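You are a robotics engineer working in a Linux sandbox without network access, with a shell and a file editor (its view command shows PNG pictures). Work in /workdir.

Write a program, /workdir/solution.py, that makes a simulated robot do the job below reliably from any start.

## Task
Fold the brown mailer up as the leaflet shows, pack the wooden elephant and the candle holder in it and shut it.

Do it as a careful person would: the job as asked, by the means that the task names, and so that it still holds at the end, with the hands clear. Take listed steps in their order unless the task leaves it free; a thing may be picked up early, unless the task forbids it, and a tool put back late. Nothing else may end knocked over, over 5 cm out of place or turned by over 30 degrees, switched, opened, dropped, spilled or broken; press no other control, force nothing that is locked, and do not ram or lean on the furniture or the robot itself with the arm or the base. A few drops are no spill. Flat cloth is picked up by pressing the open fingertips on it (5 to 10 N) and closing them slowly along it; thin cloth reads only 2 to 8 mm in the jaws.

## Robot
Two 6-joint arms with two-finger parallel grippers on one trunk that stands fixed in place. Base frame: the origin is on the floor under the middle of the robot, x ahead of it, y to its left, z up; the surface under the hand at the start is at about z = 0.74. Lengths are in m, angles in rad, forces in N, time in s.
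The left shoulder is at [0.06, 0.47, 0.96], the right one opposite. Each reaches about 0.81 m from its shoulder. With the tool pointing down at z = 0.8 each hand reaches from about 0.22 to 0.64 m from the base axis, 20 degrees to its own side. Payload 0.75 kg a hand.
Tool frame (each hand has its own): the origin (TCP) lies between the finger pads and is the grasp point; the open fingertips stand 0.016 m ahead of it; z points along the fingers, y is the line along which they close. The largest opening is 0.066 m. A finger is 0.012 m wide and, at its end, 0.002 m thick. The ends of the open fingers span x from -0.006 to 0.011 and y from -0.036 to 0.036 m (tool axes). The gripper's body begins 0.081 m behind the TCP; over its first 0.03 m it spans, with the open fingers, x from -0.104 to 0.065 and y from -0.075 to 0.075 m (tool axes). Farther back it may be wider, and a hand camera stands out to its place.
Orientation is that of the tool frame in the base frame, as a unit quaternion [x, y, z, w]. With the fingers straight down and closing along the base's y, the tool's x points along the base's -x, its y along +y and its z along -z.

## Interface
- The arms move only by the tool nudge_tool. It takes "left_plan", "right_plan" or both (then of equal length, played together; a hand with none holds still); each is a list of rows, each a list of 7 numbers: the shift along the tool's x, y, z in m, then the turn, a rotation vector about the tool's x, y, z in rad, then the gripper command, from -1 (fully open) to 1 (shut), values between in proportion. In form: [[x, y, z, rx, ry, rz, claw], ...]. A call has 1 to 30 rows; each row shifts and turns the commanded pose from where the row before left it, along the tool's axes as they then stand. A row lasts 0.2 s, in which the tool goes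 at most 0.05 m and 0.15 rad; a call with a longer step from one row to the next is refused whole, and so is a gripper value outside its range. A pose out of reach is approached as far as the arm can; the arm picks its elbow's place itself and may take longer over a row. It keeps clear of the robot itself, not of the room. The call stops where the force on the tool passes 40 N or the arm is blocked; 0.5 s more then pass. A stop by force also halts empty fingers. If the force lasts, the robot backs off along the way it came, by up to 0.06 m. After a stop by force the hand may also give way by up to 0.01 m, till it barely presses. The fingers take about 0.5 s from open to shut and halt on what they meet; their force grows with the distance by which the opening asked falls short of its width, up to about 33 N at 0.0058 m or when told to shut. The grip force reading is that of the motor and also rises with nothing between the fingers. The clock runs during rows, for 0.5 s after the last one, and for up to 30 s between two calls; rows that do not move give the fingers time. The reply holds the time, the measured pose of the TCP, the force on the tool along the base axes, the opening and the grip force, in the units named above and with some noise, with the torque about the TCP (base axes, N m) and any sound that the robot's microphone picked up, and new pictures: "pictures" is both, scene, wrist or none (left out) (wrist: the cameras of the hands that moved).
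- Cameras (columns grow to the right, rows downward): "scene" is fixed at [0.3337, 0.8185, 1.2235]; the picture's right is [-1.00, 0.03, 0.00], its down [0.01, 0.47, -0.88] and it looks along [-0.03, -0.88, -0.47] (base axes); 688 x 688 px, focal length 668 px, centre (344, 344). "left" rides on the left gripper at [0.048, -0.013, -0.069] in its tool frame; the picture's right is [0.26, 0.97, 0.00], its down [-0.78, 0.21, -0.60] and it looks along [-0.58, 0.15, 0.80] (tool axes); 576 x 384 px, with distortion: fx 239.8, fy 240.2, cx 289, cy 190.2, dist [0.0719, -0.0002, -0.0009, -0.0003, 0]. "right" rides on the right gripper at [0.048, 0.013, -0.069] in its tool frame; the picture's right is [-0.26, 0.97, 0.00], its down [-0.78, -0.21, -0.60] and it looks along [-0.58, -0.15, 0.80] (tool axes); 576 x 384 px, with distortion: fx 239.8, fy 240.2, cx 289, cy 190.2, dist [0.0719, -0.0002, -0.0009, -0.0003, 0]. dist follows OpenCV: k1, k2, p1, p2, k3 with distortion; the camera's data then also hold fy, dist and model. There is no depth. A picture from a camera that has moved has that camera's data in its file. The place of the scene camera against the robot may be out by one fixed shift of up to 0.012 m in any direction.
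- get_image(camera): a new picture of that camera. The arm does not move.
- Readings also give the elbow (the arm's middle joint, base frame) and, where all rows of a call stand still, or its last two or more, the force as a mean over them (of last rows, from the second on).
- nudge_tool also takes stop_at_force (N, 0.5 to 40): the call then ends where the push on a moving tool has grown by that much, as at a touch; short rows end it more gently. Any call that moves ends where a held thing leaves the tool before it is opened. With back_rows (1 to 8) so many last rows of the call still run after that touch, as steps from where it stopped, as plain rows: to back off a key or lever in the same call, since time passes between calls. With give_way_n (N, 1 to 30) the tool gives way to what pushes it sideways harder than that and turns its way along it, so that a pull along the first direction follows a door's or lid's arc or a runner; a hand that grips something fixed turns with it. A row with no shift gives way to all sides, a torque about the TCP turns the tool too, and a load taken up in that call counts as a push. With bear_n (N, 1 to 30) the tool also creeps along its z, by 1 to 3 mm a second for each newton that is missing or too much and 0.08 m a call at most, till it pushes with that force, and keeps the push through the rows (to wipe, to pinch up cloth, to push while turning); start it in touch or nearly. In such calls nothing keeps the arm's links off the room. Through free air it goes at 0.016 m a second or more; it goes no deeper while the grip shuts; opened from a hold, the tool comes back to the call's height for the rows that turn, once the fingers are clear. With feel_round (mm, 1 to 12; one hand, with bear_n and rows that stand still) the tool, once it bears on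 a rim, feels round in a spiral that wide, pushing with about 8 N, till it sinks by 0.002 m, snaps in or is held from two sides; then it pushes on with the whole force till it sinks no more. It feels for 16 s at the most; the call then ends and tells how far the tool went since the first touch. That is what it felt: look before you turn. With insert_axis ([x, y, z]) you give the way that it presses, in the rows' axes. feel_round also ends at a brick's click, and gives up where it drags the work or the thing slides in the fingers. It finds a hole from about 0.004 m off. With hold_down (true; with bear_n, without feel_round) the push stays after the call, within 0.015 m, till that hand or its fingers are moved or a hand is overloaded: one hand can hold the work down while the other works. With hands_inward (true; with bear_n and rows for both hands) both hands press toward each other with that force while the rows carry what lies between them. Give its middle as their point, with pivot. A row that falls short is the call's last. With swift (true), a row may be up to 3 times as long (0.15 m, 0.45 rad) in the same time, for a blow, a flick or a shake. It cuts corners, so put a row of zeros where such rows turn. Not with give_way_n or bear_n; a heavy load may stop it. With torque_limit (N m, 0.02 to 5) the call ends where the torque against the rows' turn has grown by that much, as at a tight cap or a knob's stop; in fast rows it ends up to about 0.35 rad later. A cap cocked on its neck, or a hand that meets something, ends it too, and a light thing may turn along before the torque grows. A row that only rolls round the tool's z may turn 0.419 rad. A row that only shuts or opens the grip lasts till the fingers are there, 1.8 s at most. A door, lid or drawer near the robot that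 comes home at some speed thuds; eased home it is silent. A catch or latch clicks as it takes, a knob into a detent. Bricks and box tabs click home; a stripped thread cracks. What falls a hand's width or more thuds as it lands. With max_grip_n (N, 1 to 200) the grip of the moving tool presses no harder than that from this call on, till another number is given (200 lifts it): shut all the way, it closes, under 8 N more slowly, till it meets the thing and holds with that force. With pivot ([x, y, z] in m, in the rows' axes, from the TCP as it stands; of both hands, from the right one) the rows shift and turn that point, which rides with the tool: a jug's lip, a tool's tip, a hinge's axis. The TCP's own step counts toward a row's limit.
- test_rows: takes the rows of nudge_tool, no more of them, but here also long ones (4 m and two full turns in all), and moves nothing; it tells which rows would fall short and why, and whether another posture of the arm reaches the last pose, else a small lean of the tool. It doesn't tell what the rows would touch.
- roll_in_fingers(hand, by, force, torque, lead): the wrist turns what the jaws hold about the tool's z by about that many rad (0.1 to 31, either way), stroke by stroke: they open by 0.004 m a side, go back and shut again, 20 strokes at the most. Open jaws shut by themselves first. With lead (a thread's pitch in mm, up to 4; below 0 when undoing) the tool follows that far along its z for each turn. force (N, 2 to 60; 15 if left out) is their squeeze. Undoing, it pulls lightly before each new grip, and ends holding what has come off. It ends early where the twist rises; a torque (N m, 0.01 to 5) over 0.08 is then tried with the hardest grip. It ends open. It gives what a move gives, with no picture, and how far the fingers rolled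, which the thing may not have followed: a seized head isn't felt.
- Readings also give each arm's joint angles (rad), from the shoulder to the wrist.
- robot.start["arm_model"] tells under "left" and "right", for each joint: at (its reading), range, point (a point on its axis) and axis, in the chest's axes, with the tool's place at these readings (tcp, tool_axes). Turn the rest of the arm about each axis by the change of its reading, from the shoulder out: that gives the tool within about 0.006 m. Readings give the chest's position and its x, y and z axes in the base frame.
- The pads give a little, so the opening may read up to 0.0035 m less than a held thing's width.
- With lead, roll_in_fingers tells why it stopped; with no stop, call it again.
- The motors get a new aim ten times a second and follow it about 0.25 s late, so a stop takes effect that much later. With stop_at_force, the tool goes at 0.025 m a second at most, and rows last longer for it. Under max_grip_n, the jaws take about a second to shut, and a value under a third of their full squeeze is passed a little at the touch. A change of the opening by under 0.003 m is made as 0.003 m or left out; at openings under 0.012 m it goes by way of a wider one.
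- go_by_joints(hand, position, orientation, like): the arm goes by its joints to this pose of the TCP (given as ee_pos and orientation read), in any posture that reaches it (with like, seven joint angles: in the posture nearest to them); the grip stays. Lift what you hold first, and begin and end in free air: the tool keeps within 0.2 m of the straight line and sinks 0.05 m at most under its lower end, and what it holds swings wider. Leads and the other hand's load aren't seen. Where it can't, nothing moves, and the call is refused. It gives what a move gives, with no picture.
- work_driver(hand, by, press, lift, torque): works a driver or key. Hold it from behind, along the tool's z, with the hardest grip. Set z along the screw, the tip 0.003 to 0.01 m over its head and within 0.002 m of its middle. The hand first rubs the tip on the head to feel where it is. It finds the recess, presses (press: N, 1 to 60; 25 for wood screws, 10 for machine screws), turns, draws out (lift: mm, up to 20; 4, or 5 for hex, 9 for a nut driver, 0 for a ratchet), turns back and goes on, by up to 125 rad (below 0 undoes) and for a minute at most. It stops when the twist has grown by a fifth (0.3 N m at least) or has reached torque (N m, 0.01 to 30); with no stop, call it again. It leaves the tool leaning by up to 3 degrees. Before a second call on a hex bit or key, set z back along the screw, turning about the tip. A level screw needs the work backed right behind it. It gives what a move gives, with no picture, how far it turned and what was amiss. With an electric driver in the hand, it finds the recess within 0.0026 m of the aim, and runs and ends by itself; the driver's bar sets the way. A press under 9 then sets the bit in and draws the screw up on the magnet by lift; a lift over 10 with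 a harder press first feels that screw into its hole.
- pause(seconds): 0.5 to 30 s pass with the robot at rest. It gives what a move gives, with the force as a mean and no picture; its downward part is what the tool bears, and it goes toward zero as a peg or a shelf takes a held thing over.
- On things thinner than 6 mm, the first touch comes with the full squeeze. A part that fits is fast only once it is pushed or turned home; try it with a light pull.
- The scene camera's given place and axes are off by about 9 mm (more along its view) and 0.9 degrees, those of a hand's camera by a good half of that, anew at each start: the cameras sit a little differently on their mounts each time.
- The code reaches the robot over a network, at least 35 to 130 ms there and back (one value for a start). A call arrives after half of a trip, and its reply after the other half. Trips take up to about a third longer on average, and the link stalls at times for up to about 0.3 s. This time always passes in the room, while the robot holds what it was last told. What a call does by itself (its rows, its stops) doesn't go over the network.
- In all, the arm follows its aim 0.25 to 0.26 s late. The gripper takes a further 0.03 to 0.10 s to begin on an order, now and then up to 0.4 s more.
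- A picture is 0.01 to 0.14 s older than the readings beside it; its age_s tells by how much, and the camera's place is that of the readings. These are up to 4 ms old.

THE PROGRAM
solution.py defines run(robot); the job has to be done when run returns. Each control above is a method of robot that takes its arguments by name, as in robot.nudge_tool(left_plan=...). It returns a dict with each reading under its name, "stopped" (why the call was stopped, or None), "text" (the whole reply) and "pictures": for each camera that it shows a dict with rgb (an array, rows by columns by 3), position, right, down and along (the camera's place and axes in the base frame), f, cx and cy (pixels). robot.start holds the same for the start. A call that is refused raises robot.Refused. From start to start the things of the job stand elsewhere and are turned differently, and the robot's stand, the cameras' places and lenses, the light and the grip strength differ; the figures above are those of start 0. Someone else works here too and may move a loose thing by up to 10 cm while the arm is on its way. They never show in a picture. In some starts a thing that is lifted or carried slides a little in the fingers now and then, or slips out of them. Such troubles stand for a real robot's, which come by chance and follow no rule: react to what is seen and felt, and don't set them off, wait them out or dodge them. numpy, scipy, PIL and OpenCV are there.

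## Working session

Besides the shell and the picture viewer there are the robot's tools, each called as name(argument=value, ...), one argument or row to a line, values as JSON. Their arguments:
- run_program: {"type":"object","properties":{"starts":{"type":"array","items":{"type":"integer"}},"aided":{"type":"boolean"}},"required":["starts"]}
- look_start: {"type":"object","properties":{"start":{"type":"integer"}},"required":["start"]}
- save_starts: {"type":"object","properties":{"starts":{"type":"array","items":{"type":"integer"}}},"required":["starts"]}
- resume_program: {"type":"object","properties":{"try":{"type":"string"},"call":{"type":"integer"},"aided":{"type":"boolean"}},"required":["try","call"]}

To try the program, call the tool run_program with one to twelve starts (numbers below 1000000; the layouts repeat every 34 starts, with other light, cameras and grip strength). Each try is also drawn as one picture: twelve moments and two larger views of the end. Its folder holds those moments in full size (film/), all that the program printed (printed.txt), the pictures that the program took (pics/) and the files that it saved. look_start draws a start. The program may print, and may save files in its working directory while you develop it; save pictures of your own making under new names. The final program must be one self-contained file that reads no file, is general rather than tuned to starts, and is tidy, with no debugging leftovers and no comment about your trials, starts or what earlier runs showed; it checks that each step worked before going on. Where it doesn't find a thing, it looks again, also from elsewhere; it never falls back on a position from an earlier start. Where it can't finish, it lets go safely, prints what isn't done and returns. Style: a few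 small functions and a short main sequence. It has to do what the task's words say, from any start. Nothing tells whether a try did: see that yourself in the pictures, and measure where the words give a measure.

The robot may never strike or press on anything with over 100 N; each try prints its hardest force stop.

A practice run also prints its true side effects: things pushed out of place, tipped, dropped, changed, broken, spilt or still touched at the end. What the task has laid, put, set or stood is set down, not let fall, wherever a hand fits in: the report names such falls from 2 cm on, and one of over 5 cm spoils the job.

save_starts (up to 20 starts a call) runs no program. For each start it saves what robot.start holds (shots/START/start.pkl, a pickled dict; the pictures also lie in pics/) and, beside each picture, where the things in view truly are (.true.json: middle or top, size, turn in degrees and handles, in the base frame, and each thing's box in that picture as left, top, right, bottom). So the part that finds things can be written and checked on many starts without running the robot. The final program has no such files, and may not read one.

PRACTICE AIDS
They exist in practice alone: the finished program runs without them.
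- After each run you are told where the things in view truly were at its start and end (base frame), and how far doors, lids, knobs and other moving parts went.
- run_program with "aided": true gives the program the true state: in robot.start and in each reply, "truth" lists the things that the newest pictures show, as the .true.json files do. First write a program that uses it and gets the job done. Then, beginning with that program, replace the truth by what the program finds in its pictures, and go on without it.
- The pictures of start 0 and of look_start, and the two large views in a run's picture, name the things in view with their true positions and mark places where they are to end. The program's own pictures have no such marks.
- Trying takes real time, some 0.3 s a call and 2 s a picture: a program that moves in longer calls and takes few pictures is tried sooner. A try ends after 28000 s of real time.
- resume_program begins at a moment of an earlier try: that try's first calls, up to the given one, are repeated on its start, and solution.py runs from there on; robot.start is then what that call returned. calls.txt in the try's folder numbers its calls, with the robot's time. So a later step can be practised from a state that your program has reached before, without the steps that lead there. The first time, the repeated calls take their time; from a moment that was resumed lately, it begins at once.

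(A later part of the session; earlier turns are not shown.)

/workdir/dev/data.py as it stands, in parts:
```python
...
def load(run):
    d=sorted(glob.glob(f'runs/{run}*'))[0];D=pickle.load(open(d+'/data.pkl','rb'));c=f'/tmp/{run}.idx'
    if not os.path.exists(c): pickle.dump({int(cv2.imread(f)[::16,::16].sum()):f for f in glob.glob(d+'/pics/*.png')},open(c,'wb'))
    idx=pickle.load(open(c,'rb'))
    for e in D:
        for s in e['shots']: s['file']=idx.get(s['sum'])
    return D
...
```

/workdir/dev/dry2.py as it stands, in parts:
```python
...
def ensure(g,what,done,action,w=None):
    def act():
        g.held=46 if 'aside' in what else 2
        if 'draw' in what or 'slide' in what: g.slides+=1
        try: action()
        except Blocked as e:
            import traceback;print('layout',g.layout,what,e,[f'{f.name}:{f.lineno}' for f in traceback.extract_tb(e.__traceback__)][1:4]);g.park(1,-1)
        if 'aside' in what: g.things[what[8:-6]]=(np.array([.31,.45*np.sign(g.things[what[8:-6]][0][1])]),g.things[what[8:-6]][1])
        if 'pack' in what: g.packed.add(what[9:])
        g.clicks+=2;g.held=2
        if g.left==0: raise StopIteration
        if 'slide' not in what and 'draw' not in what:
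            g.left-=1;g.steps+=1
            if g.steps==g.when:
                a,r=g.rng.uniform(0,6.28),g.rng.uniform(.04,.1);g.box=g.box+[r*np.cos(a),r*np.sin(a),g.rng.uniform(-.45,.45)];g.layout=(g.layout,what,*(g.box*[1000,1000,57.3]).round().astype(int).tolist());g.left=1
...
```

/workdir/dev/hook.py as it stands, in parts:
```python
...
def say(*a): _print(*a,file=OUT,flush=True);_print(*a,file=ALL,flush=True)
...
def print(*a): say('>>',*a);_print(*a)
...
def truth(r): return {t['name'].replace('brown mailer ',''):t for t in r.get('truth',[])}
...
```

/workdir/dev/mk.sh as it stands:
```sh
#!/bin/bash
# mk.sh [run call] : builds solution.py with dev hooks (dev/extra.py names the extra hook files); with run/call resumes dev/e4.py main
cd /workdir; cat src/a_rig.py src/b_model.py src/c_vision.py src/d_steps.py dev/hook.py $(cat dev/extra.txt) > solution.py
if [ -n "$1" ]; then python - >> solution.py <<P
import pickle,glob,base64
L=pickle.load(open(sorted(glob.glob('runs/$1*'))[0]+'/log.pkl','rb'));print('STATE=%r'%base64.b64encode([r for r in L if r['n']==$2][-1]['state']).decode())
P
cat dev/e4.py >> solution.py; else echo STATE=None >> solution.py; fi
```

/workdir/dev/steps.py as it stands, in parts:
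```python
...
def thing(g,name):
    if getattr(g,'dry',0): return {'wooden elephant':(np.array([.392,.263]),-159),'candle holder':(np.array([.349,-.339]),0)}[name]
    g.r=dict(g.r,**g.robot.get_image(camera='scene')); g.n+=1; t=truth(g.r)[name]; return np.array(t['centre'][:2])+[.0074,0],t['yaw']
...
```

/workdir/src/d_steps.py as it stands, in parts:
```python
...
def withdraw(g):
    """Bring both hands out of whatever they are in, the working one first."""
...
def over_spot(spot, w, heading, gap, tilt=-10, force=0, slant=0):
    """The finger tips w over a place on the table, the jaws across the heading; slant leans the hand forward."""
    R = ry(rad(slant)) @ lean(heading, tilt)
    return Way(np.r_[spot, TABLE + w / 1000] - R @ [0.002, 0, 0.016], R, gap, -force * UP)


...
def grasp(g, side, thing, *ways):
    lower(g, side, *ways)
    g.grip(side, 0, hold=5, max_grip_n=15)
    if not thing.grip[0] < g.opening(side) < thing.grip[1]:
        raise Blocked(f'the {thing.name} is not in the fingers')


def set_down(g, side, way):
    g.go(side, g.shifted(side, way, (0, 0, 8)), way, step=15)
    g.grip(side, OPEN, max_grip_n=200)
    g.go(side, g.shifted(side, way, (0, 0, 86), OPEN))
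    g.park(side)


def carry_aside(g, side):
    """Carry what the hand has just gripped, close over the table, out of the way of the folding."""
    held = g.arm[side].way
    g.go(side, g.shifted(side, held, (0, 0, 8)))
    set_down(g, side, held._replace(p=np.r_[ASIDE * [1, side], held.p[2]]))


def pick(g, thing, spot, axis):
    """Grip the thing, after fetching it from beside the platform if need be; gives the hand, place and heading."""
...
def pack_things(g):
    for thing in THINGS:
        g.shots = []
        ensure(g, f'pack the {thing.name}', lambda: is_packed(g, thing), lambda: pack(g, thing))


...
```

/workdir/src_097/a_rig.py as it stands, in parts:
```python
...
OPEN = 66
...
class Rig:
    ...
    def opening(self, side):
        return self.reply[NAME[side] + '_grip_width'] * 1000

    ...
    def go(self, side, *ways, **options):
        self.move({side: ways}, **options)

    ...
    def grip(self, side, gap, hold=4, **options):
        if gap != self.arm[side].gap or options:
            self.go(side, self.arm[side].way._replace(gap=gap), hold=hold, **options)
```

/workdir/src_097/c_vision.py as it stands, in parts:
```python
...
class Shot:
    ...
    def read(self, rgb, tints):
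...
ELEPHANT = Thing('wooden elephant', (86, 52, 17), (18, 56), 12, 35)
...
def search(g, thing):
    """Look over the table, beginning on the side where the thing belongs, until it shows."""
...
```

```bash
cd /workdir; cat > dev/e4.py <<'P'
def main(g):
    def el(name):
        t=truth(g.reply).get(name);return t and (np.round(np.array(t['centre'])*1000),t['yaw'],t.get('tilt'))
    def tryit(thing):
        for i in range(4):
            seen=search(g,thing);say('seen',seen[0].round(3),round(seen[1]),el(thing.name))
            try:
                side,spot,heading=pick(g,thing,*seen);say('picked',spot.round(3),round(heading),g.opening(side),el(thing.name));return side,spot,heading
            except Blocked as e:
                say('blocked',e);withdraw(g)
    side,spot,heading=tryit(ELEPHANT)
    for x,y,h in (.243,.36,-90),(.245,.42,-45),(.243,.33,0),(.25,.4,-125):
        # put it there by pushing it in the jaws, tips high
        g.go(side,over_spot(spot,12,heading,0),over_spot(np.array([.36,y]),12,h,0),over_spot(np.array([.36,y]),4,h,0));g.grip(side,OPEN,max_grip_n=200)
        g.go(side,over_spot(np.array([.36,y]),30,h,OPEN));grasp(g,side,ELEPHANT,*[over_spot(np.array([.36,y]),w,h,OPEN,0,slant=8) for w in (30,14,8)])
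        try:
            g.go(side,over_spot(np.array([.36,y]),12,h,0,0,slant=8),over_spot(np.array([x,y]),12,h,0,0,slant=8));set_down(g,side,over_spot(np.array([x,y]),8,h,0,0,slant=8))
        except Blocked as e: say('put blocked',e);withdraw(g)
        say('put at',x,y,h);side,spot,heading=tryit(ELEPHANT)
    carry_aside(g,side);pack_things(g)
P
dev/mk.sh 091_start106 757
```

```text
(no output)
```

resume_program(
  try="091_start106",
  call=757,
  aided=true,
)

```text
start 106: the program ran to its end; ended at 1599 s after 241 calls; force stops 0; side effects: none; picture: runs/098_start106/film.png
truly, at the start (base frame, m): brown mailer middle [0.252, 0.057, 0.741], turned -55.0 degrees; wooden elephant middle [0.3, 0.363, 0.748], turned 56.0 degrees; brown mailer inside top [0.255, 0.059, 0.743], turned -55.0 degrees; candle holder middle [0.284, -0.232, 0.75], turned -73.0 degrees; brown mailer left lid wing middle [0.339, 0.244, 0.741], turned to 0.0 degrees (shut 90.0, open 0.0); brown mailer tuck flap middle [0.467, 0.206, 0.741], turned to -0.0 degrees (shut 90.0, open 0.0); brown mailer lid middle [0.398, 0.158, 0.741], turned to -0.0 degrees (shut 90.0, open 0.0); brown mailer left back ear middle [0.258, 0.203, 0.741], turned to 0.0 degrees (shut 90.0, open 0.0); brown mailer back wall middle [0.325, 0.108, 0.741], turned to -0.0 degrees (shut 90.0, open 0.0); brown mailer left outer wall middle [0.181, 0.159, 0.741], turned to -0.0 degrees (shut 90.0, open 0.0); brown mailer left wall top middle [0.162, 0.187, 0.741], turned to 0.0 degrees (shut 90.0, open 0.0); brown mailer right outer wall middle [0.322, -0.045, 0.741], turned to -0.0 degrees (shut 90.0, open 0.0); brown mailer left inner wall middle [0.143, 0.214, 0.741], turned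 to 0.0 degrees (shut 90.0, open 0.0); brown mailer right lid wing middle [0.458, 0.072, 0.741], turned to 0.0 degrees (shut 90.0, open 0.0); brown mailer right front ear middle [0.245, -0.089, 0.741], turned to -0.0 degrees (shut 90.0, open 0.0); brown mailer right wall top middle [0.341, -0.073, 0.741], turned to 0.0 degrees (shut 90.0, open 0.0)
truly, at the end (base frame, m): brown mailer middle [0.387, 0.002, 0.741], turned -90.0 degrees; wooden elephant middle [0.389, 0.042, 0.751], turned 2.0 degrees; brown mailer inside top [0.391, 0.002, 0.743], turned -90.0 degrees; candle holder middle [0.388, -0.028, 0.753], turned 68.0 degrees; brown mailer left lid wing middle [0.449, 0.107, 0.861], turned to -3.8 degrees (shut 90.0, open 0.0); brown mailer right lid wing middle [0.447, -0.102, 0.861], turned to 0.6 degrees (shut 90.0, open 0.0); brown mailer left wall top middle [0.387, 0.093, 0.803], turned to 86.6 degrees (shut 90.0, open 0.0); brown mailer right wall top middle [0.387, -0.088, 0.803], turned to 87.8 degrees (shut 90.0, open 0.0); brown mailer tuck flap middle [0.448, 0.002, 0.944], turned to 0.6 degrees (shut 90.0, open 0.0); brown mailer left outer wall middle [0.387, 0.096, 0.772], turned to 89.5 degrees (shut 90.0, open 0.0); brown mailer right front ear middle [0.354, -0.088, 0.771], turned to 89.5 degrees (shut 90.0, open 0.0); brown mailer right outer wall middle [0.387, -0.091, 0.772], turned to 89.5 degrees (shut 90.0, open 0.0); brown mailer left inner wall middle [0.387, 0.089, 0.773], turned to 92.7 degrees (shut 90.0, open 0.0); brown mailer right inner wall middle [0.387, -0.084, 0.773], turned to 91.5 degrees (shut 90.0, open 0.0); brown mailer left back ear middle [0.42, 0.092, 0.771], turned to 89.5 degrees (shut 90.0, open 0.0); brown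 mailer right back ear middle [0.42, -0.088, 0.771], turned to 89.5 degrees (shut 90.0, open 0.0)
truly, parts that move: brown mailer left lid wing turns from 90 (shut) to 0 (open) degrees: 0 at the start, -3.8 to 0 on the way, -3.8 at the end; brown mailer tuck flap turns from 90 (shut) to 0 (open) degrees: -0 at the start, -0 to 0.6 on the way, 0.6 at the end; brown mailer lid turns from 90 (shut) to 0 (open) degrees: -0 at the start, -0.1 to -0 on the way, -0.1 at the end; brown mailer left back ear turns from 90 (shut) to 0 (open) degrees: 0 at the start, 0 to 89.5 on the way, 89.5 at the end; brown mailer back wall turns from 90 (shut) to 0 (open) degrees: -0 at the start, -0 to 89.4 on the way, 89.4 at the end; brown mailer left outer wall turns from 90 (shut) to 0 (open) degrees: -0 at the start, -0 to 89.5 on the way, 89.5 at the end; brown mailer left wall top turns from 90 (shut) to 0 (open) degrees: 0 at the start, 0 to 86.6 on the way, 86.6 at the end; brown mailer right outer wall turns from 90 (shut) to 0 (open) degrees: -0 at the start, -0 to 89.5 on the way, 89.5 at the end
```

```bash
cd /workdir; cut -c1-230 runs/098_start106/out.txt
```

```text
seen [0.251 0.398] -125 (array([255., 399., 748.]), 59.0, 0)
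picked [0.374 0.455] -126 43.2 (array([375., 455., 748.]), 57.0, 0)
put at 0.243 0.36 -90
#799 sight wooden 1 None err None
#804 sight wooden -1 None err None
#809 sight wooden 1 None err None
seen [0.242 0.361] 86 (array([244., 358., 748.]), 87.0, 0)
picked [0.373 0.453] -94 43.2 (array([374., 452., 749.]), 90.0, 0)
put at 0.245 0.42 -45
seen [0.244 0.42 ] 138 (array([246., 418., 748.]), 137.0, 0)
picked [0.375 0.449] -42 43.2 (array([374., 447., 749.]), 142.0, 0)
put at 0.243 0.33 0
#889 sight wooden 1 None err None
#894 sight wooden -1 None err None
#899 sight wooden 1 None err None
seen [0.244 0.327] 184 (array([245., 325., 748.]), -177.0, 0)
picked [0.245 0.326] 4 44.900000000000006 (array([246., 321., 749.]), -174.0, 0)
put at 0.25 0.4 -125
seen [0.249 0.403] -125 (array([254., 403., 748.]), 56.0, 0)
picked [0.378 0.453] -125 43.2 (array([379., 453., 749.]), 57.0, 0)
#955 sight candle -1 None err None
#960 sight candle 1 [ 0.387 -0.039] err [-2. -9.  0.]
#970 look q87 388 1 0  
#998 look q86 387 4 0  
real time 454 sim [1598.7]
```

```bash
cd /workdir; ls runs/098_start106/pics | grep png | head -40; grep -n "get_image\|shoot\|search" runs/098_start106/calls.txt | head -20
```

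```text
1011_left.png
1022_right.png
1027_left.png
1032_left.png
1037_right.png
1043_left.png
1049_left.png
1062_left.png
1066_right.png
826_left.png
832_left.png
844_left.png
847_left.png
863_left.png
868_right.png
874_left.png
879_right.png
885_left.png
888_left.png
899_left.png
902_left.png
918_left.png
924_left.png
936_left.png
939_left.png
955_left.png
960_right.png
965_left.png
970_right.png
976_left.png
993_left.png
999_left.png
6:6 7.5 s get_image
9:9 9.9 s get_image
12:12 12.5 s get_image
15:15 14.9 s get_image
18:18 17.2 s get_image
21:21 20.2 s get_image
24:24 23.3 s get_image
27:27 26.3 s get_image
30:30 29.6 s get_image
33:33 32.7 s get_image
38:38 38.7 s get_image
41:41 41.0 s get_image
44:44 43.6 s get_image
47:47 46.0 s get_image
50:50 48.3 s get_image
53:53 51.4 s get_image
56:56 54.4 s get_image
59:59 57.4 s get_image
62:62 60.7 s get_image
65:65 63.8 s get_image
```

```bash
cd /workdir; python - <<'P'
import cv2,numpy as np
d='runs/098_start106/pics/'
I=[cv2.imread(d+f+'.png') for f in('863_left','868_right','874_left','879_right')]
cv2.imwrite('pics/search098.png',np.vstack([np.hstack(I[:2]),np.hstack(I[2:])]))
P
```

```text
(no output)
```

View /workdir/pics/search098.png

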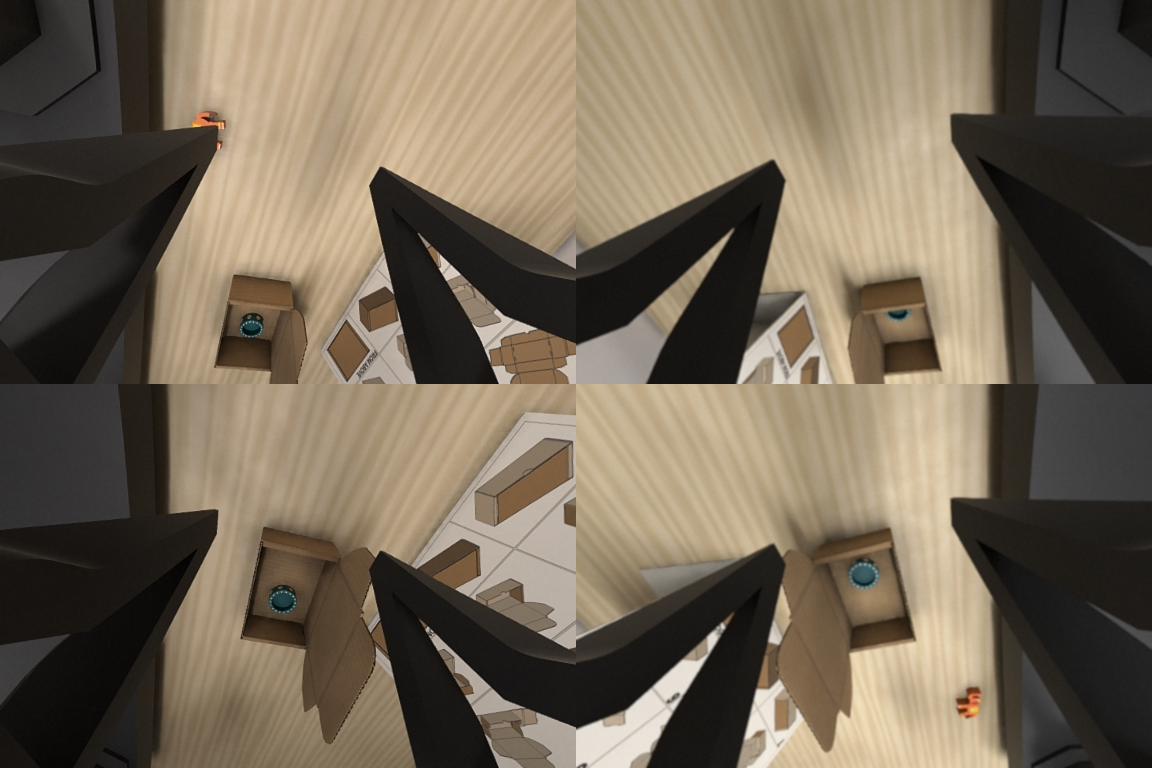

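```bash
cd /workdir; python - <<'P'
import glob,json,numpy as np,collections
names=collections.Counter()
for L in range(34):
    T={t['name']:t for f in glob.glob(f'shots/{L}/pics/*.true.json') for t in json.load(open(f))['things']}
    o={k:v for k,v in T.items() if 'mailer' not in k and k not in('wooden elephant','candle holder')}
    print(L,{k:(v.get('centre'),v.get('size'),v.get('yaw')) for k,v in o.items()})
P
```

```text
0 {}
1 {}
2 {}
3 {}
4 {}
5 {}
6 {}
7 {}
8 {}
9 {}
10 {}
11 {}
12 {}
13 {}
14 {}
15 {}
16 {}
17 {}
18 {}
19 {}
20 {}
21 {}
22 {}
23 {}
24 {}
25 {}
26 {}
27 {}
28 {}
29 {}
30 {}
31 {}
32 {}
33 {}
```

```bash
cd /workdir; python - <<'P'
import glob,json,numpy as np,cv2,pickle
tiles=[]
for L in range(34):
    s=pickle.load(open(f'shots/{L}/start.pkl','rb'));c=s['pictures']['scene']
    X,Y=np.meshgrid(np.linspace(.15,.8,130),np.linspace(.6,-.6,240))
    P=np.dstack([X,Y,0*X+.74])-c['position'];z=P@c['along'];u=(P@c['right'])/z*c['f']+c['cx'];v=(P@c['down'])/z*c['f']+c['cy']
    I=cv2.remap(np.ascontiguousarray(c['rgb'][...,::-1]),u.astype('f4'),v.astype('f4'),cv2.INTER_LINEAR)
    for sy in 1,-1: cv2.circle(I,(int((.38-.15)*200),int((.6-.45*sy)*200)),9,(0,0,255),1)
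    cv2.putText(I,str(L),(3,12),0,.45,(255,255,255),1);tiles.append(I)
tiles+=[0*I]*2
cv2.imwrite('pics/aside_all.png',np.vstack([np.hstack(tiles[i:i+12]) for i in(0,12,24)]))
P
```

```text
(no output)
```

View /workdir/pics/aside_all.png

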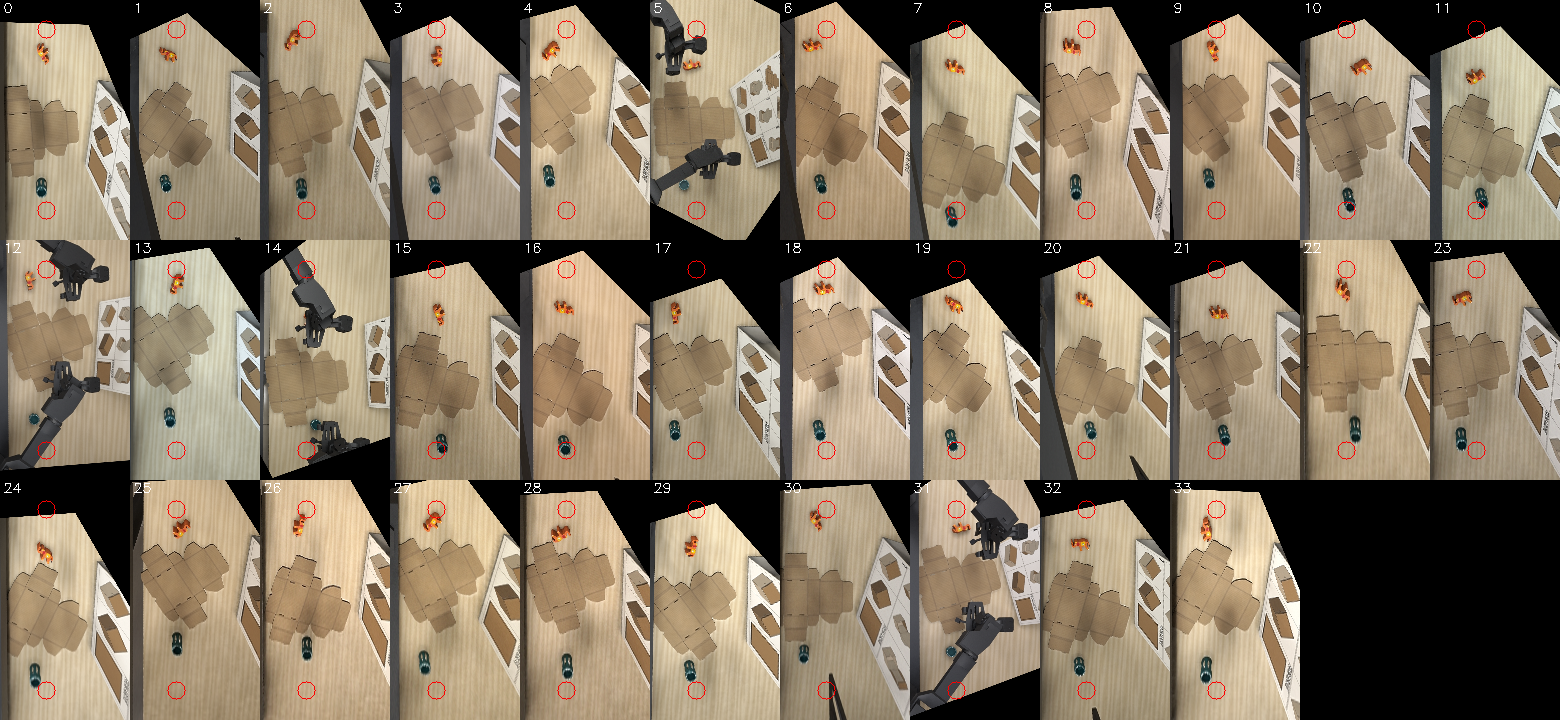

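```bash
cd /workdir; sed -i 's/np.array(\[.31,.45\*/np.array([.38,.45*/' dev/dry2.py; timeout 500 python dev/dry2.py full 5 2>&1 | tail -40; cat src/a_rig.py src/b_model.py src/c_vision.py src/d_steps.py > solution.py; awk 'length>120{print FILENAME": "FNR}' solution.py; python -m pyflakes solution.py 2>&1 | head; python - <<'P'
import ast,re
s=open('/workdir/solution.py').read();t=ast.parse(s)
names=[n.name for n in ast.walk(t) if isinstance(n,(ast.FunctionDef,ast.ClassDef))]+[x.id for n in t.body if isinstance(n,ast.Assign) for tg in n.targets for x in ast.walk(tg) if isinstance(x,ast.Name)]
print([n for n in names if len(re.findall(r'\b'+n+r'\b',s))<2])
P
wc -l solution.py
```

```text
calls 550
crease_back 1017 l.limit2+ (10, 5)
crease_back 1019 l.limit5- (11, 5)
crease_back 1020 l.limit5- (11, 5)
prise 965 l.hands (18, 5)
prise 966 r.hands (18, 5)
raise_front 1041 l.limit6+ (3, 5)
raise_front 1043 l.limit6+ (10, 5)
raise_front 1045 l.hands (14, 5)
square_back 1083 l.limit5- (11, 5)
raise_side 1123 l.hands (19, 5)
roll_side 1145 l.hands (13, 5)
roll_side 1147 l.hands (11, 5)
roll_side 1149 l.hands (19, 5)
roll_side 1150 l.hands (19, 5)
roll_side 1151 l.hands (19, 5)
roll_side 1152 l.hands (19, 5)
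raise_side 1123 r.hands (19, 5)
roll_side 1145 r.hands (13, 5)
roll_side 1147 r.hands (11, 5)
roll_side 1149 r.hands (19, 5)
roll_side 1150 r.hands (19, 5)
roll_side 1151 r.hands (19, 5)
roll_side 1152 r.hands (19, 5)
python3.13: No module named pyflakes
[]
1502 solution.py
```

```bash
cd /workdir; cp -r src src_099; cp solution.py final_099.py
```

```text
(no output)
```

run_program(
  starts=[137,139,141,144,147,150,153,156,159,162,165,168],
)

```text
start 137: the program ran to its end; ended at 1397 s after 827 calls; force stops 0; side effects: none; picture: runs/099_start137/film.png
truly, at the start (base frame, m): brown mailer middle [0.308, -0.029, 0.741], turned -125.0 degrees; wooden elephant middle [0.349, 0.325, 0.748], turned -15.0 degrees; brown mailer inside top [0.311, -0.032, 0.743], turned -125.0 degrees; candle holder middle [0.335, -0.319, 0.75], turned -91.0 degrees; brown mailer right lid wing middle [0.394, -0.217, 0.741], turned to 0.0 degrees (shut 90.0, open 0.0); brown mailer right back ear middle [0.314, -0.175, 0.741], turned to 0.0 degrees (shut 90.0, open 0.0); brown mailer lid middle [0.453, -0.131, 0.741], turned to -0.0 degrees (shut 90.0, open 0.0); brown mailer back wall middle [0.381, -0.081, 0.741], turned to -0.0 degrees (shut 90.0, open 0.0); brown mailer right outer wall middle [0.237, -0.131, 0.741], turned to -0.0 degrees (shut 90.0, open 0.0); brown mailer tuck flap middle [0.522, -0.179, 0.741], turned to -0.0 degrees (shut 90.0, open 0.0); brown mailer right wall top middle [0.217, -0.159, 0.741], turned to 0.0 degrees (shut 90.0, open 0.0); brown mailer right inner wall middle [0.198, -0.186, 0.741], turned to 0.0 degrees (shut 90.0, open 0.0); brown mailer left front ear middle [0.302, 0.116, 0.741], turned to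 -0.0 degrees (shut 90.0, open 0.0); brown mailer front wall middle [0.235, 0.022, 0.741], turned to 0.0 degrees (shut 90.0, open 0.0); brown mailer left lid wing middle [0.514, -0.046, 0.741], turned to 0.0 degrees (shut 90.0, open 0.0); brown mailer left outer wall middle [0.379, 0.072, 0.741], turned to -0.0 degrees (shut 90.0, open 0.0)
truly, at the end (base frame, m): brown mailer middle [0.364, -0.004, 0.741], turned -89.0 degrees; brown mailer right wall top middle [0.365, -0.095, 0.803], turned to 87.6 degrees (shut 90.0, open 0.0); brown mailer left wall top middle [0.363, 0.086, 0.803], turned to 87.0 degrees (shut 90.0, open 0.0); brown mailer right inner wall middle [0.365, -0.091, 0.773], turned to 91.7 degrees (shut 90.0, open 0.0); brown mailer left lid wing middle [0.364, 0.077, 0.778], turned to 92.3 degrees (shut 90.0, open 0.0); brown mailer left outer wall middle [0.363, 0.089, 0.772], turned to 89.6 degrees (shut 90.0, open 0.0); brown mailer left inner wall middle [0.363, 0.082, 0.773], turned to 92.3 degrees (shut 90.0, open 0.0); brown mailer lid middle [0.365, -0.004, 0.8], turned to 91.5 degrees (shut 90.0, open 0.0); brown mailer back wall middle [0.423, -0.004, 0.772], turned to 90.8 degrees (shut 90.0, open 0.0); brown mailer front wall middle [0.305, -0.005, 0.772], turned to 89.4 degrees (shut 90.0, open 0.0); brown mailer tuck flap middle [0.308, -0.005, 0.771], turned to 88.1 degrees (shut 90.0, open 0.0)
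truly, parts that move: brown mailer right lid wing turns from 90 (shut) to 0 (open) degrees: 0 at the start, 0 to 161.6 on the way, 92.2 at the end; brown mailer right back ear turns from 90 (shut) to 0 (open) degrees: 0 at the start, -47.2 to 170 on the way, 89.5 at the end; brown mailer lid turns from 90 (shut) to 0 (open) degrees: -0 at the start, -0.7 to 91.5 on the way, 91.5 at the end; brown mailer back wall turns from 90 (shut) to 0 (open) degrees: -0 at the start, -0 to 153.8 on the way, 90.8 at the end; brown mailer right outer wall turns from 90 (shut) to 0 (open) degrees: -0 at the start, -0 to 90.4 on the way, 89.6 at the end; brown mailer tuck flap turns from 90 (shut) to 0 (open) degrees: -0 at the start, -0 to 115.6 on the way, 88.1 at the end; brown mailer right wall top turns from 90 (shut) to 0 (open) degrees: 0 at the start, -0.4 to 99 on the way, 87.6 at the end; brown mailer right inner wall turns from 90 (shut) to 0 (open) degrees: 0 at the start, 0 to 110.5 on the way, 91.7 at the end
pack the wooden elephant: the wooden elephant is not in the fingers
The mailer is folded, packed and shut.

start 139: the program ran to its end; ended at 1397 s after 848 calls; force stops 0; side effects: none; picture: runs/099_start139/film.png
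truly, at the start (base frame, m): brown mailer middle [0.317, -0.011, 0.741], turned -65.0 degrees; wooden elephant middle [0.37, 0.319, 0.748], turned -83.0 degrees; brown mailer inside top [0.32, -0.01, 0.743], turned -65.0 degrees; candle holder middle [0.359, -0.317, 0.75], turned -75.0 degrees; brown mailer left back ear middle [0.348, 0.131, 0.741], turned to 0.0 degrees (shut 90.0, open 0.0); brown mailer right outer wall middle [0.368, -0.124, 0.741], turned to -0.0 degrees (shut 90.0, open 0.0); brown mailer left outer wall middle [0.265, 0.101, 0.741], turned to -0.0 degrees (shut 90.0, open 0.0); brown mailer right front ear middle [0.285, -0.154, 0.741], turned to -0.0 degrees (shut 90.0, open 0.0); brown mailer right wall top middle [0.383, -0.155, 0.741], turned to 0.0 degrees (shut 90.0, open 0.0); brown mailer left wall top middle [0.25, 0.132, 0.741], turned to 0.0 degrees (shut 90.0, open 0.0); brown mailer right inner wall middle [0.397, -0.185, 0.741], turned to 0.0 degrees (shut 90.0, open 0.0); brown mailer left inner wall middle [0.236, 0.162, 0.741], turned to 0.0 degrees (shut 90.0, open 0.0); brown mailer left lid wing middle [0.435, 0.158, 0.741], turned to 0.0 degrees (shut 90.0, open 0.0); brown mailer back wall middle [0.398, 0.026, 0.741], turned to -0.0 degrees (shut 90.0, open 0.0); brown mailer right back ear middle [0.445, -0.08, 0.741], turned to 0.0 degrees (shut 90.0, open 0.0); brown mailer front wall middle [0.235, -0.049, 0.741], turned to 0.0 degrees (shut 90.0, open 0.0)
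truly, at the end (base frame, m): brown mailer middle [0.365, -0.012, 0.741], turned -90.0 degrees; brown mailer right wall top middle [0.364, -0.102, 0.803], turned to 87.2 degrees (shut 90.0, open 0.0); brown mailer left wall top middle [0.366, 0.078, 0.803], turned to 88.3 degrees (shut 90.0, open 0.0); brown mailer right inner wall middle [0.364, -0.098, 0.773], turned to 92.1 degrees (shut 90.0, open 0.0); brown mailer left lid wing middle [0.366, 0.07, 0.778], turned to 90.9 degrees (shut 90.0, open 0.0); brown mailer left outer wall middle [0.366, 0.082, 0.772], turned to 89.5 degrees (shut 90.0, open 0.0); brown mailer left inner wall middle [0.366, 0.074, 0.773], turned to 91.0 degrees (shut 90.0, open 0.0); brown mailer lid middle [0.365, -0.012, 0.8], turned to 91.3 degrees (shut 90.0, open 0.0); brown mailer back wall middle [0.423, -0.012, 0.772], turned to 91.0 degrees (shut 90.0, open 0.0); brown mailer front wall middle [0.306, -0.012, 0.772], turned to 89.3 degrees (shut 90.0, open 0.0)
truly, parts that move: brown mailer left back ear turns from 90 (shut) to 0 (open) degrees: 0 at the start, -44.8 to 164 on the way, 89.5 at the end; brown mailer right outer wall turns from 90 (shut) to 0 (open) degrees: -0 at the start, -0 to 90.4 on the way, 89.6 at the end; brown mailer left outer wall turns from 90 (shut) to 0 (open) degrees: -0 at the start, -0 to 90.3 on the way, 89.5 at the end; brown mailer right front ear turns from 90 (shut) to 0 (open) degrees: -0 at the start, -0 to 156.5 on the way, 89.5 at the end; brown mailer right wall top turns from 90 (shut) to 0 (open) degrees: 0 at the start, -0.3 to 99 on the way, 87.2 at the end; brown mailer left wall top turns from 90 (shut) to 0 (open) degrees: 0 at the start, -0.1 to 98.9 on the way, 88.3 at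 the end; brown mailer right inner wall turns from 90 (shut) to 0 (open) degrees: 0 at the start, 0 to 110.7 on the way, 92.1 at the end; brown mailer left inner wall turns from 90 (shut) to 0 (open) degrees: 0 at the start, 0 to 106.4 on the way, 91 at the end
The mailer is folded, packed and shut.

start 141: the program ran to its end; ended at 1347 s after 778 calls; force stops 0; side effects: none; picture: runs/099_start141/film.png
truly, at the start (base frame, m): brown mailer middle [0.315, -0.04, 0.741], turned -87.0 degrees; wooden elephant middle [0.385, 0.263, 0.748], turned -159.0 degrees; brown mailer inside top [0.319, -0.04, 0.743], turned -87.0 degrees; candle holder middle [0.342, -0.339, 0.75], turned -90.0 degrees; brown mailer left wall top middle [0.306, 0.117, 0.741], turned to 0.0 degrees (shut 90.0, open 0.0); brown mailer left outer wall middle [0.308, 0.083, 0.741], turned to -0.0 degrees (shut 90.0, open 0.0); brown mailer left inner wall middle [0.304, 0.15, 0.741], turned to 0.0 degrees (shut 90.0, open 0.0); brown mailer left back ear middle [0.396, 0.08, 0.741], turned to 0.0 degrees (shut 90.0, open 0.0); brown mailer left front ear middle [0.22, 0.071, 0.741], turned to -0.0 degrees (shut 90.0, open 0.0); brown mailer back wall middle [0.404, -0.036, 0.741], turned to -0.0 degrees (shut 90.0, open 0.0); brown mailer left lid wing middle [0.487, 0.073, 0.741], turned to 0.0 degrees (shut 90.0, open 0.0); brown mailer front wall middle [0.226, -0.045, 0.741], turned to 0.0 degrees (shut 90.0, open 0.0); brown mailer lid middle [0.492, -0.031, 0.741], turned to -0.0 degrees (shut 90.0, open 0.0); brown mailer right inner wall middle [0.325, -0.231, 0.741], turned to 0.0 degrees (shut 90.0, open 0.0); brown mailer right wall top middle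 [0.323, -0.198, 0.741], turned to 0.0 degrees (shut 90.0, open 0.0); brown mailer right outer wall middle [0.321, -0.164, 0.741], turned to -0.0 degrees (shut 90.0, open 0.0)
truly, at the end (base frame, m): brown mailer middle [0.354, -0.016, 0.741], turned -91.0 degrees; brown mailer right wall top middle [0.353, -0.106, 0.803], turned to 88.7 degrees (shut 90.0, open 0.0); brown mailer left wall top middle [0.355, 0.074, 0.803], turned to 88.3 degrees (shut 90.0, open 0.0); brown mailer right lid wing middle [0.353, -0.098, 0.778], turned to 90.9 degrees (shut 90.0, open 0.0); brown mailer right outer wall middle [0.353, -0.11, 0.772], turned to 89.5 degrees (shut 90.0, open 0.0); brown mailer right inner wall middle [0.353, -0.102, 0.773], turned to 90.7 degrees (shut 90.0, open 0.0); brown mailer left lid wing middle [0.355, 0.066, 0.778], turned to 90.9 degrees (shut 90.0, open 0.0); brown mailer lid middle [0.354, -0.016, 0.8], turned to 91.3 degrees (shut 90.0, open 0.0); brown mailer left outer wall middle [0.355, 0.077, 0.772], turned to 89.5 degrees (shut 90.0, open 0.0); brown mailer left inner wall middle [0.355, 0.07, 0.773], turned to 91.0 degrees (shut 90.0, open 0.0); brown mailer back wall middle [0.412, -0.017, 0.772], turned to 91.0 degrees (shut 90.0, open 0.0); brown mailer front wall middle [0.294, -0.016, 0.772], turned to 89.3 degrees (shut 90.0, open 0.0); brown mailer tuck flap middle [0.297, -0.016, 0.771], turned to 88.3 degrees (shut 90.0, open 0.0)
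truly, parts that move: brown mailer left wall top turns from 90 (shut) to 0 (open) degrees: 0 at the start, -0.1 to 99.2 on the way, 88.3 at the end; brown mailer left outer wall turns from 90 (shut) to 0 (open) degrees: -0 at the start, -0 to 90.4 on the way, 89.5 at the end; brown mailer left inner wall turns from 90 (shut) to 0 (open) degrees: 0 at the start, 0 to 105.3 on the way, 91 at the end; brown mailer left back ear turns from 90 (shut) to 0 (open) degrees: 0 at the start, -48.9 to 164.2 on the way, 89.5 at the end; brown mailer left front ear turns from 90 (shut) to 0 (open) degrees: -0 at the start, -0 to 150.1 on the way, 89.5 at the end; brown mailer back wall turns from 90 (shut) to 0 (open) degrees: -0 at the start, -0 to 154.2 on the way, 91 at the end; brown mailer left lid wing turns from 90 (shut) to 0 (open) degrees: 0 at the start, -18.5 to 155.1 on the way, 90.9 at the end; brown mailer front wall turns from 90 (shut) to 0 (open) degrees: 0 at the start, 0 to 93.5 on the way, 89.3 at the end
The mailer is folded, packed and shut.

start 144: the program ran to its end; ended at 1698 s after 970 calls; force stops 2, the hardest at 40 N; side effects: none; picture: runs/099_start144/film.png
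truly, at the start (base frame, m): brown mailer middle [0.256, 0.086, 0.741], turned -67.0 degrees; wooden elephant middle [0.306, 0.4, 0.748], turned 175.0 degrees; brown mailer inside top [0.26, 0.087, 0.743], turned -67.0 degrees; candle holder middle [0.328, -0.244, 0.75], turned -83.0 degrees; brown mailer right wall top middle [0.318, -0.059, 0.741], turned to 0.0 degrees (shut 90.0, open 0.0); brown mailer right outer wall middle [0.305, -0.028, 0.741], turned to -0.0 degrees (shut 90.0, open 0.0); brown mailer right inner wall middle [0.331, -0.09, 0.741], turned to 0.0 degrees (shut 90.0, open 0.0); brown mailer left lid wing middle [0.379, 0.252, 0.741], turned to 0.0 degrees (shut 90.0, open 0.0); brown mailer right back ear middle [0.383, 0.013, 0.741], turned to 0.0 degrees (shut 90.0, open 0.0); brown mailer left back ear middle [0.292, 0.227, 0.741], turned to 0.0 degrees (shut 90.0, open 0.0); brown mailer right front ear middle [0.22, -0.056, 0.741], turned to -0.0 degrees (shut 90.0, open 0.0); brown mailer right lid wing middle [0.461, 0.059, 0.741], turned to 0.0 degrees (shut 90.0, open 0.0); brown mailer back wall middle [0.339, 0.121, 0.741], turned to -0.0 degrees (shut 90.0, open 0.0); brown mailer left inner wall middle [0.181, 0.262, 0.741], turned to 0.0 degrees (shut 90.0, open 0.0); brown mailer left wall top middle [0.194, 0.231, 0.741], turned to 0.0 degrees (shut 90.0, open 0.0); brown mailer lid middle [0.419, 0.155, 0.741], turned to -0.0 degrees (shut 90.0, open 0.0)
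truly, at the end (base frame, m): brown mailer middle [0.47, 0.235, 0.741], turned -152.0 degrees; wooden elephant middle [0.461, 0.236, 0.751], turned -75.0 degrees; candle holder middle [0.414, 0.214, 0.753], turned 14.0 degrees; brown mailer tuck flap middle [0.446, 0.28, 0.877], turned to 51.8 degrees (shut 90.0, open 0.0); brown mailer right lid wing middle [0.398, 0.196, 0.826], turned to 92.0 degrees (shut 90.0, open 0.0); brown mailer lid middle [0.478, 0.22, 0.842], turned to 46.3 degrees (shut 90.0, open 0.0); brown mailer right wall top middle [0.39, 0.192, 0.803], turned to 87.2 degrees (shut 90.0, open 0.0); brown mailer left lid wing middle [0.543, 0.273, 0.826], turned to 88.0 degrees (shut 90.0, open 0.0); brown mailer right inner wall middle [0.394, 0.194, 0.773], turned to 92.1 degrees (shut 90.0, open 0.0); brown mailer right outer wall middle [0.387, 0.191, 0.772], turned to 89.6 degrees (shut 90.0, open 0.0); brown mailer front wall middle [0.442, 0.287, 0.772], turned to 90.5 degrees (shut 90.0, open 0.0); brown mailer back wall middle [0.497, 0.183, 0.772], turned to 90.4 degrees (shut 90.0, open 0.0); brown mailer left wall top middle [0.55, 0.277, 0.803], turned to 87.2 degrees (shut 90.0, open 0.0); brown mailer left front ear middle [0.534, 0.306, 0.77], turned to 89.5 degrees (shut 90.0, open 0.0); brown mailer left outer wall middle [0.553, 0.279, 0.772], turned to 89.6 degrees (shut 90.0, open 0.0)
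truly, parts that move: brown mailer right wall top turns from 90 (shut) to 0 (open) degrees: 0 at the start, -0.4 to 98.7 on the way, 87.2 at the end; brown mailer right outer wall turns from 90 (shut) to 0 (open) degrees: -0 at the start, -0 to 90.5 on the way, 89.6 at the end; brown mailer right inner wall turns from 90 (shut) to 0 (open) degrees: 0 at the start, 0 to 110.7 on the way, 92.1 at the end; brown mailer left lid wing turns from 90 (shut) to 0 (open) degrees: 0 at the start, -20.4 to 161.4 on the way, 88 at the end; brown mailer right back ear turns from 90 (shut) to 0 (open) degrees: 0 at the start, -59.2 to 172 on the way, 89.6 at the end; brown mailer left back ear turns from 90 (shut) to 0 (open) degrees: 0 at the start, -57.4 to 168.2 on the way, 89.5 at the end; brown mailer right front ear turns from 90 (shut) to 0 (open) degrees: -0 at the start, -0 to 152.9 on the way, 89.5 at the end; brown mailer right lid wing turns from 90 (shut) to 0 (open) degrees: 0 at the start, -0.3 to 160.7 on the way, 92 at the end
pack the candle holder: the candle holder has slipped out
shut the lid: stopped in row 4 (left hand): the force on the tool passed its limit at 40 N (the readings are from after the stop); the commanded pose is now the measured one
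shut the lid: stopped in row 4 (left hand): the force on the tool passed its limit at 40 N (the readings are from after the stop); the commanded pose is now the measured one
shut the lid: a joint of the left arm is at its end
Stopped (shut the lid). Not done: shut the lid

start 147: the program ran to its end; ended at 214 s after 194 calls; force stops 0; side effects: none; picture: runs/099_start147/film.png
truly, at the start (base frame, m): brown mailer middle [0.303, -0.074, 0.741], turned -111.0 degrees; wooden elephant middle [0.358, 0.246, 0.748], turned -144.0 degrees; brown mailer inside top [0.307, -0.075, 0.743], turned -111.0 degrees; candle holder middle [0.381, -0.321, 0.75], turned -85.0 degrees; brown mailer left wall top middle [0.359, 0.074, 0.741], turned to 0.0 degrees (shut 90.0, open 0.0); brown mailer left inner wall middle [0.371, 0.105, 0.741], turned to 0.0 degrees (shut 90.0, open 0.0); brown mailer left outer wall middle [0.347, 0.042, 0.741], turned to -0.0 degrees (shut 90.0, open 0.0); brown mailer left front ear middle [0.262, 0.066, 0.741], turned to -0.0 degrees (shut 90.0, open 0.0); brown mailer left back ear middle [0.427, 0.003, 0.741], turned to 0.0 degrees (shut 90.0, open 0.0); brown mailer right back ear middle [0.344, -0.214, 0.741], turned to 0.0 degrees (shut 90.0, open 0.0); brown mailer right lid wing middle [0.432, -0.235, 0.741], turned to 0.0 degrees (shut 90.0, open 0.0); brown mailer right wall top middle [0.247, -0.221, 0.741], turned to 0.0 degrees (shut 90.0, open 0.0); brown mailer right outer wall middle [0.259, -0.19, 0.741], turned to -0.0 degrees (shut 90.0, open 0.0); brown mailer right inner wall middle [0.235, -0.252, 0.741], turned to 0.0 degrees (shut 90.0, open 0.0); brown mailer front wall middle [0.22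, -0.042, 0.741], turned to 0.0 degrees (shut 90.0, open 0.0); brown mailer back wall middle [0.387, -0.106, 0.741], turned to -0.0 degrees (shut 90.0, open 0.0)
truly, at the end (base frame, m): brown mailer middle [0.303, -0.074, 0.741], turned -111.0 degrees; wooden elephant middle [0.358, 0.246, 0.748], turned -144.0 degrees; brown mailer inside top [0.307, -0.075, 0.743], turned -111.0 degrees; candle holder middle [0.381, -0.321, 0.75], turned -85.0 degrees; brown mailer right lid wing middle [0.432, -0.235, 0.741], turned to 0.0 degrees (shut 90.0, open 0.0); brown mailer lid middle [0.469, -0.137, 0.741], turned to -0.0 degrees (shut 90.0, open 0.0); brown mailer right back ear middle [0.344, -0.214, 0.741], turned to 0.0 degrees (shut 90.0, open 0.0); brown mailer tuck flap middle [0.548, -0.167, 0.741], turned to -0.0 degrees (shut 90.0, open 0.0); brown mailer back wall middle [0.387, -0.106, 0.741], turned to -0.0 degrees (shut 90.0, open 0.0); brown mailer left inner wall middle [0.371, 0.105, 0.741], turned to 0.0 degrees (shut 90.0, open 0.0); brown mailer right outer wall middle [0.259, -0.19, 0.741], turned to -0.0 degrees (shut 90.0, open 0.0)
truly, parts that move: brown mailer left wall top turns from 90 (shut) to 0 (open) degrees: 0 at the start, 0 to 0 on the way, 0 at the end; brown mailer left inner wall turns from 90 (shut) to 0 (open) degrees: 0 at the start, 0 to 0 on the way, 0 at the end; brown mailer left outer wall turns from 90 (shut) to 0 (open) degrees: -0 at the start, -0 to -0 on the way, -0 at the end; brown mailer left front ear turns from 90 (shut) to 0 (open) degrees: -0 at the start, -0 to -0 on the way, -0 at the end; brown mailer left back ear turns from 90 (shut) to 0 (open) degrees: 0 at the start, 0 to 0 on the way, 0 at the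 end; brown mailer right back ear turns from 90 (shut) to 0 (open) degrees: 0 at the start, 0 to 0 on the way, 0 at the end; brown mailer right lid wing turns from 90 (shut) to 0 (open) degrees: 0 at the start, 0 to 0 on the way, 0 at the end; brown mailer right wall top turns from 90 (shut) to 0 (open) degrees: 0 at the start, 0 to 0 on the way, 0 at the end
Stopped (find the flat mailer). Not done: find the mailer; clear the table; raise the front and back walls; fold the ears in; fold the side walls; pack the things; fold the flaps of the lid; shut the lid

start 150: the program ran to its end; ended at 1378 s after 800 calls; force stops 0; side effects: none; picture: runs/099_start150/film.png
truly, at the start (base frame, m): brown mailer middle [0.319, -0.108, 0.741], turned -82.0 degrees; wooden elephant middle [0.407, 0.196, 0.748], turned -47.0 degrees; brown mailer inside top [0.323, -0.107, 0.743], turned -82.0 degrees; candle holder middle [0.444, -0.32, 0.75], turned -113.0 degrees; brown mailer right outer wall middle [0.336, -0.231, 0.741], turned to -0.0 degrees (shut 90.0, open 0.0); brown mailer right wall top middle [0.341, -0.264, 0.741], turned to 0.0 degrees (shut 90.0, open 0.0); brown mailer right back ear middle [0.422, -0.211, 0.741], turned to 0.0 degrees (shut 90.0, open 0.0); brown mailer right inner wall middle [0.346, -0.297, 0.741], turned to 0.0 degrees (shut 90.0, open 0.0); brown mailer right front ear middle [0.248, -0.235, 0.741], turned to -0.0 degrees (shut 90.0, open 0.0); brown mailer back wall middle [0.408, -0.096, 0.741], turned to -0.0 degrees (shut 90.0, open 0.0); brown mailer left back ear middle [0.39, 0.019, 0.741], turned to 0.0 degrees (shut 90.0, open 0.0); brown mailer left outer wall middle [0.302, 0.015, 0.741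], turned to -0.0 degrees (shut 90.0, open 0.0); brown mailer left wall top middle [0.297, 0.048, 0.741], turned to 0.0 degrees (shut 90.0, open 0.0); brown mailer right lid wing middle [0.51, -0.187, 0.741], turned to 0.0 degrees (shut 90.0, open 0.0); brown mailer front wall middle [0.231, -0.12, 0.741], turned to 0.0 degrees (shut 90.0, open 0.0); brown mailer left inner wall middle [0.292, 0.081, 0.741], turned to 0.0 degrees (shut 90.0, open 0.0)
truly, at the end (base frame, m): brown mailer middle [0.358, -0.014, 0.741], turned -90.0 degrees; brown mailer right wall top middle [0.359, -0.105, 0.803], turned to 87.4 degrees (shut 90.0, open 0.0); brown mailer left wall top middle [0.358, 0.076, 0.803], turned to 87.6 degrees (shut 90.0, open 0.0); brown mailer right outer wall middle [0.359, -0.108, 0.772], turned to 89.6 degrees (shut 90.0, open 0.0); brown mailer right inner wall middle [0.359, -0.101, 0.773], turned to 91.9 degrees (shut 90.0, open 0.0); brown mailer left lid wing middle [0.359, 0.067, 0.778], turned to 91.2 degrees (shut 90.0, open 0.0); brown mailer left outer wall middle [0.358, 0.079, 0.772], turned to 89.6 degrees (shut 90.0, open 0.0); brown mailer left inner wall middle [0.358, 0.072, 0.773], turned to 91.7 degrees (shut 90.0, open 0.0); brown mailer lid middle [0.359, -0.014, 0.8], turned to 91.4 degrees (shut 90.0, open 0.0); brown mailer back wall middle [0.417, -0.014, 0.772], turned to 90.9 degrees (shut 90.0, open 0.0); brown mailer front wall middle [0.299, -0.015, 0.772], turned to 89.4 degrees (shut 90.0, open 0.0)
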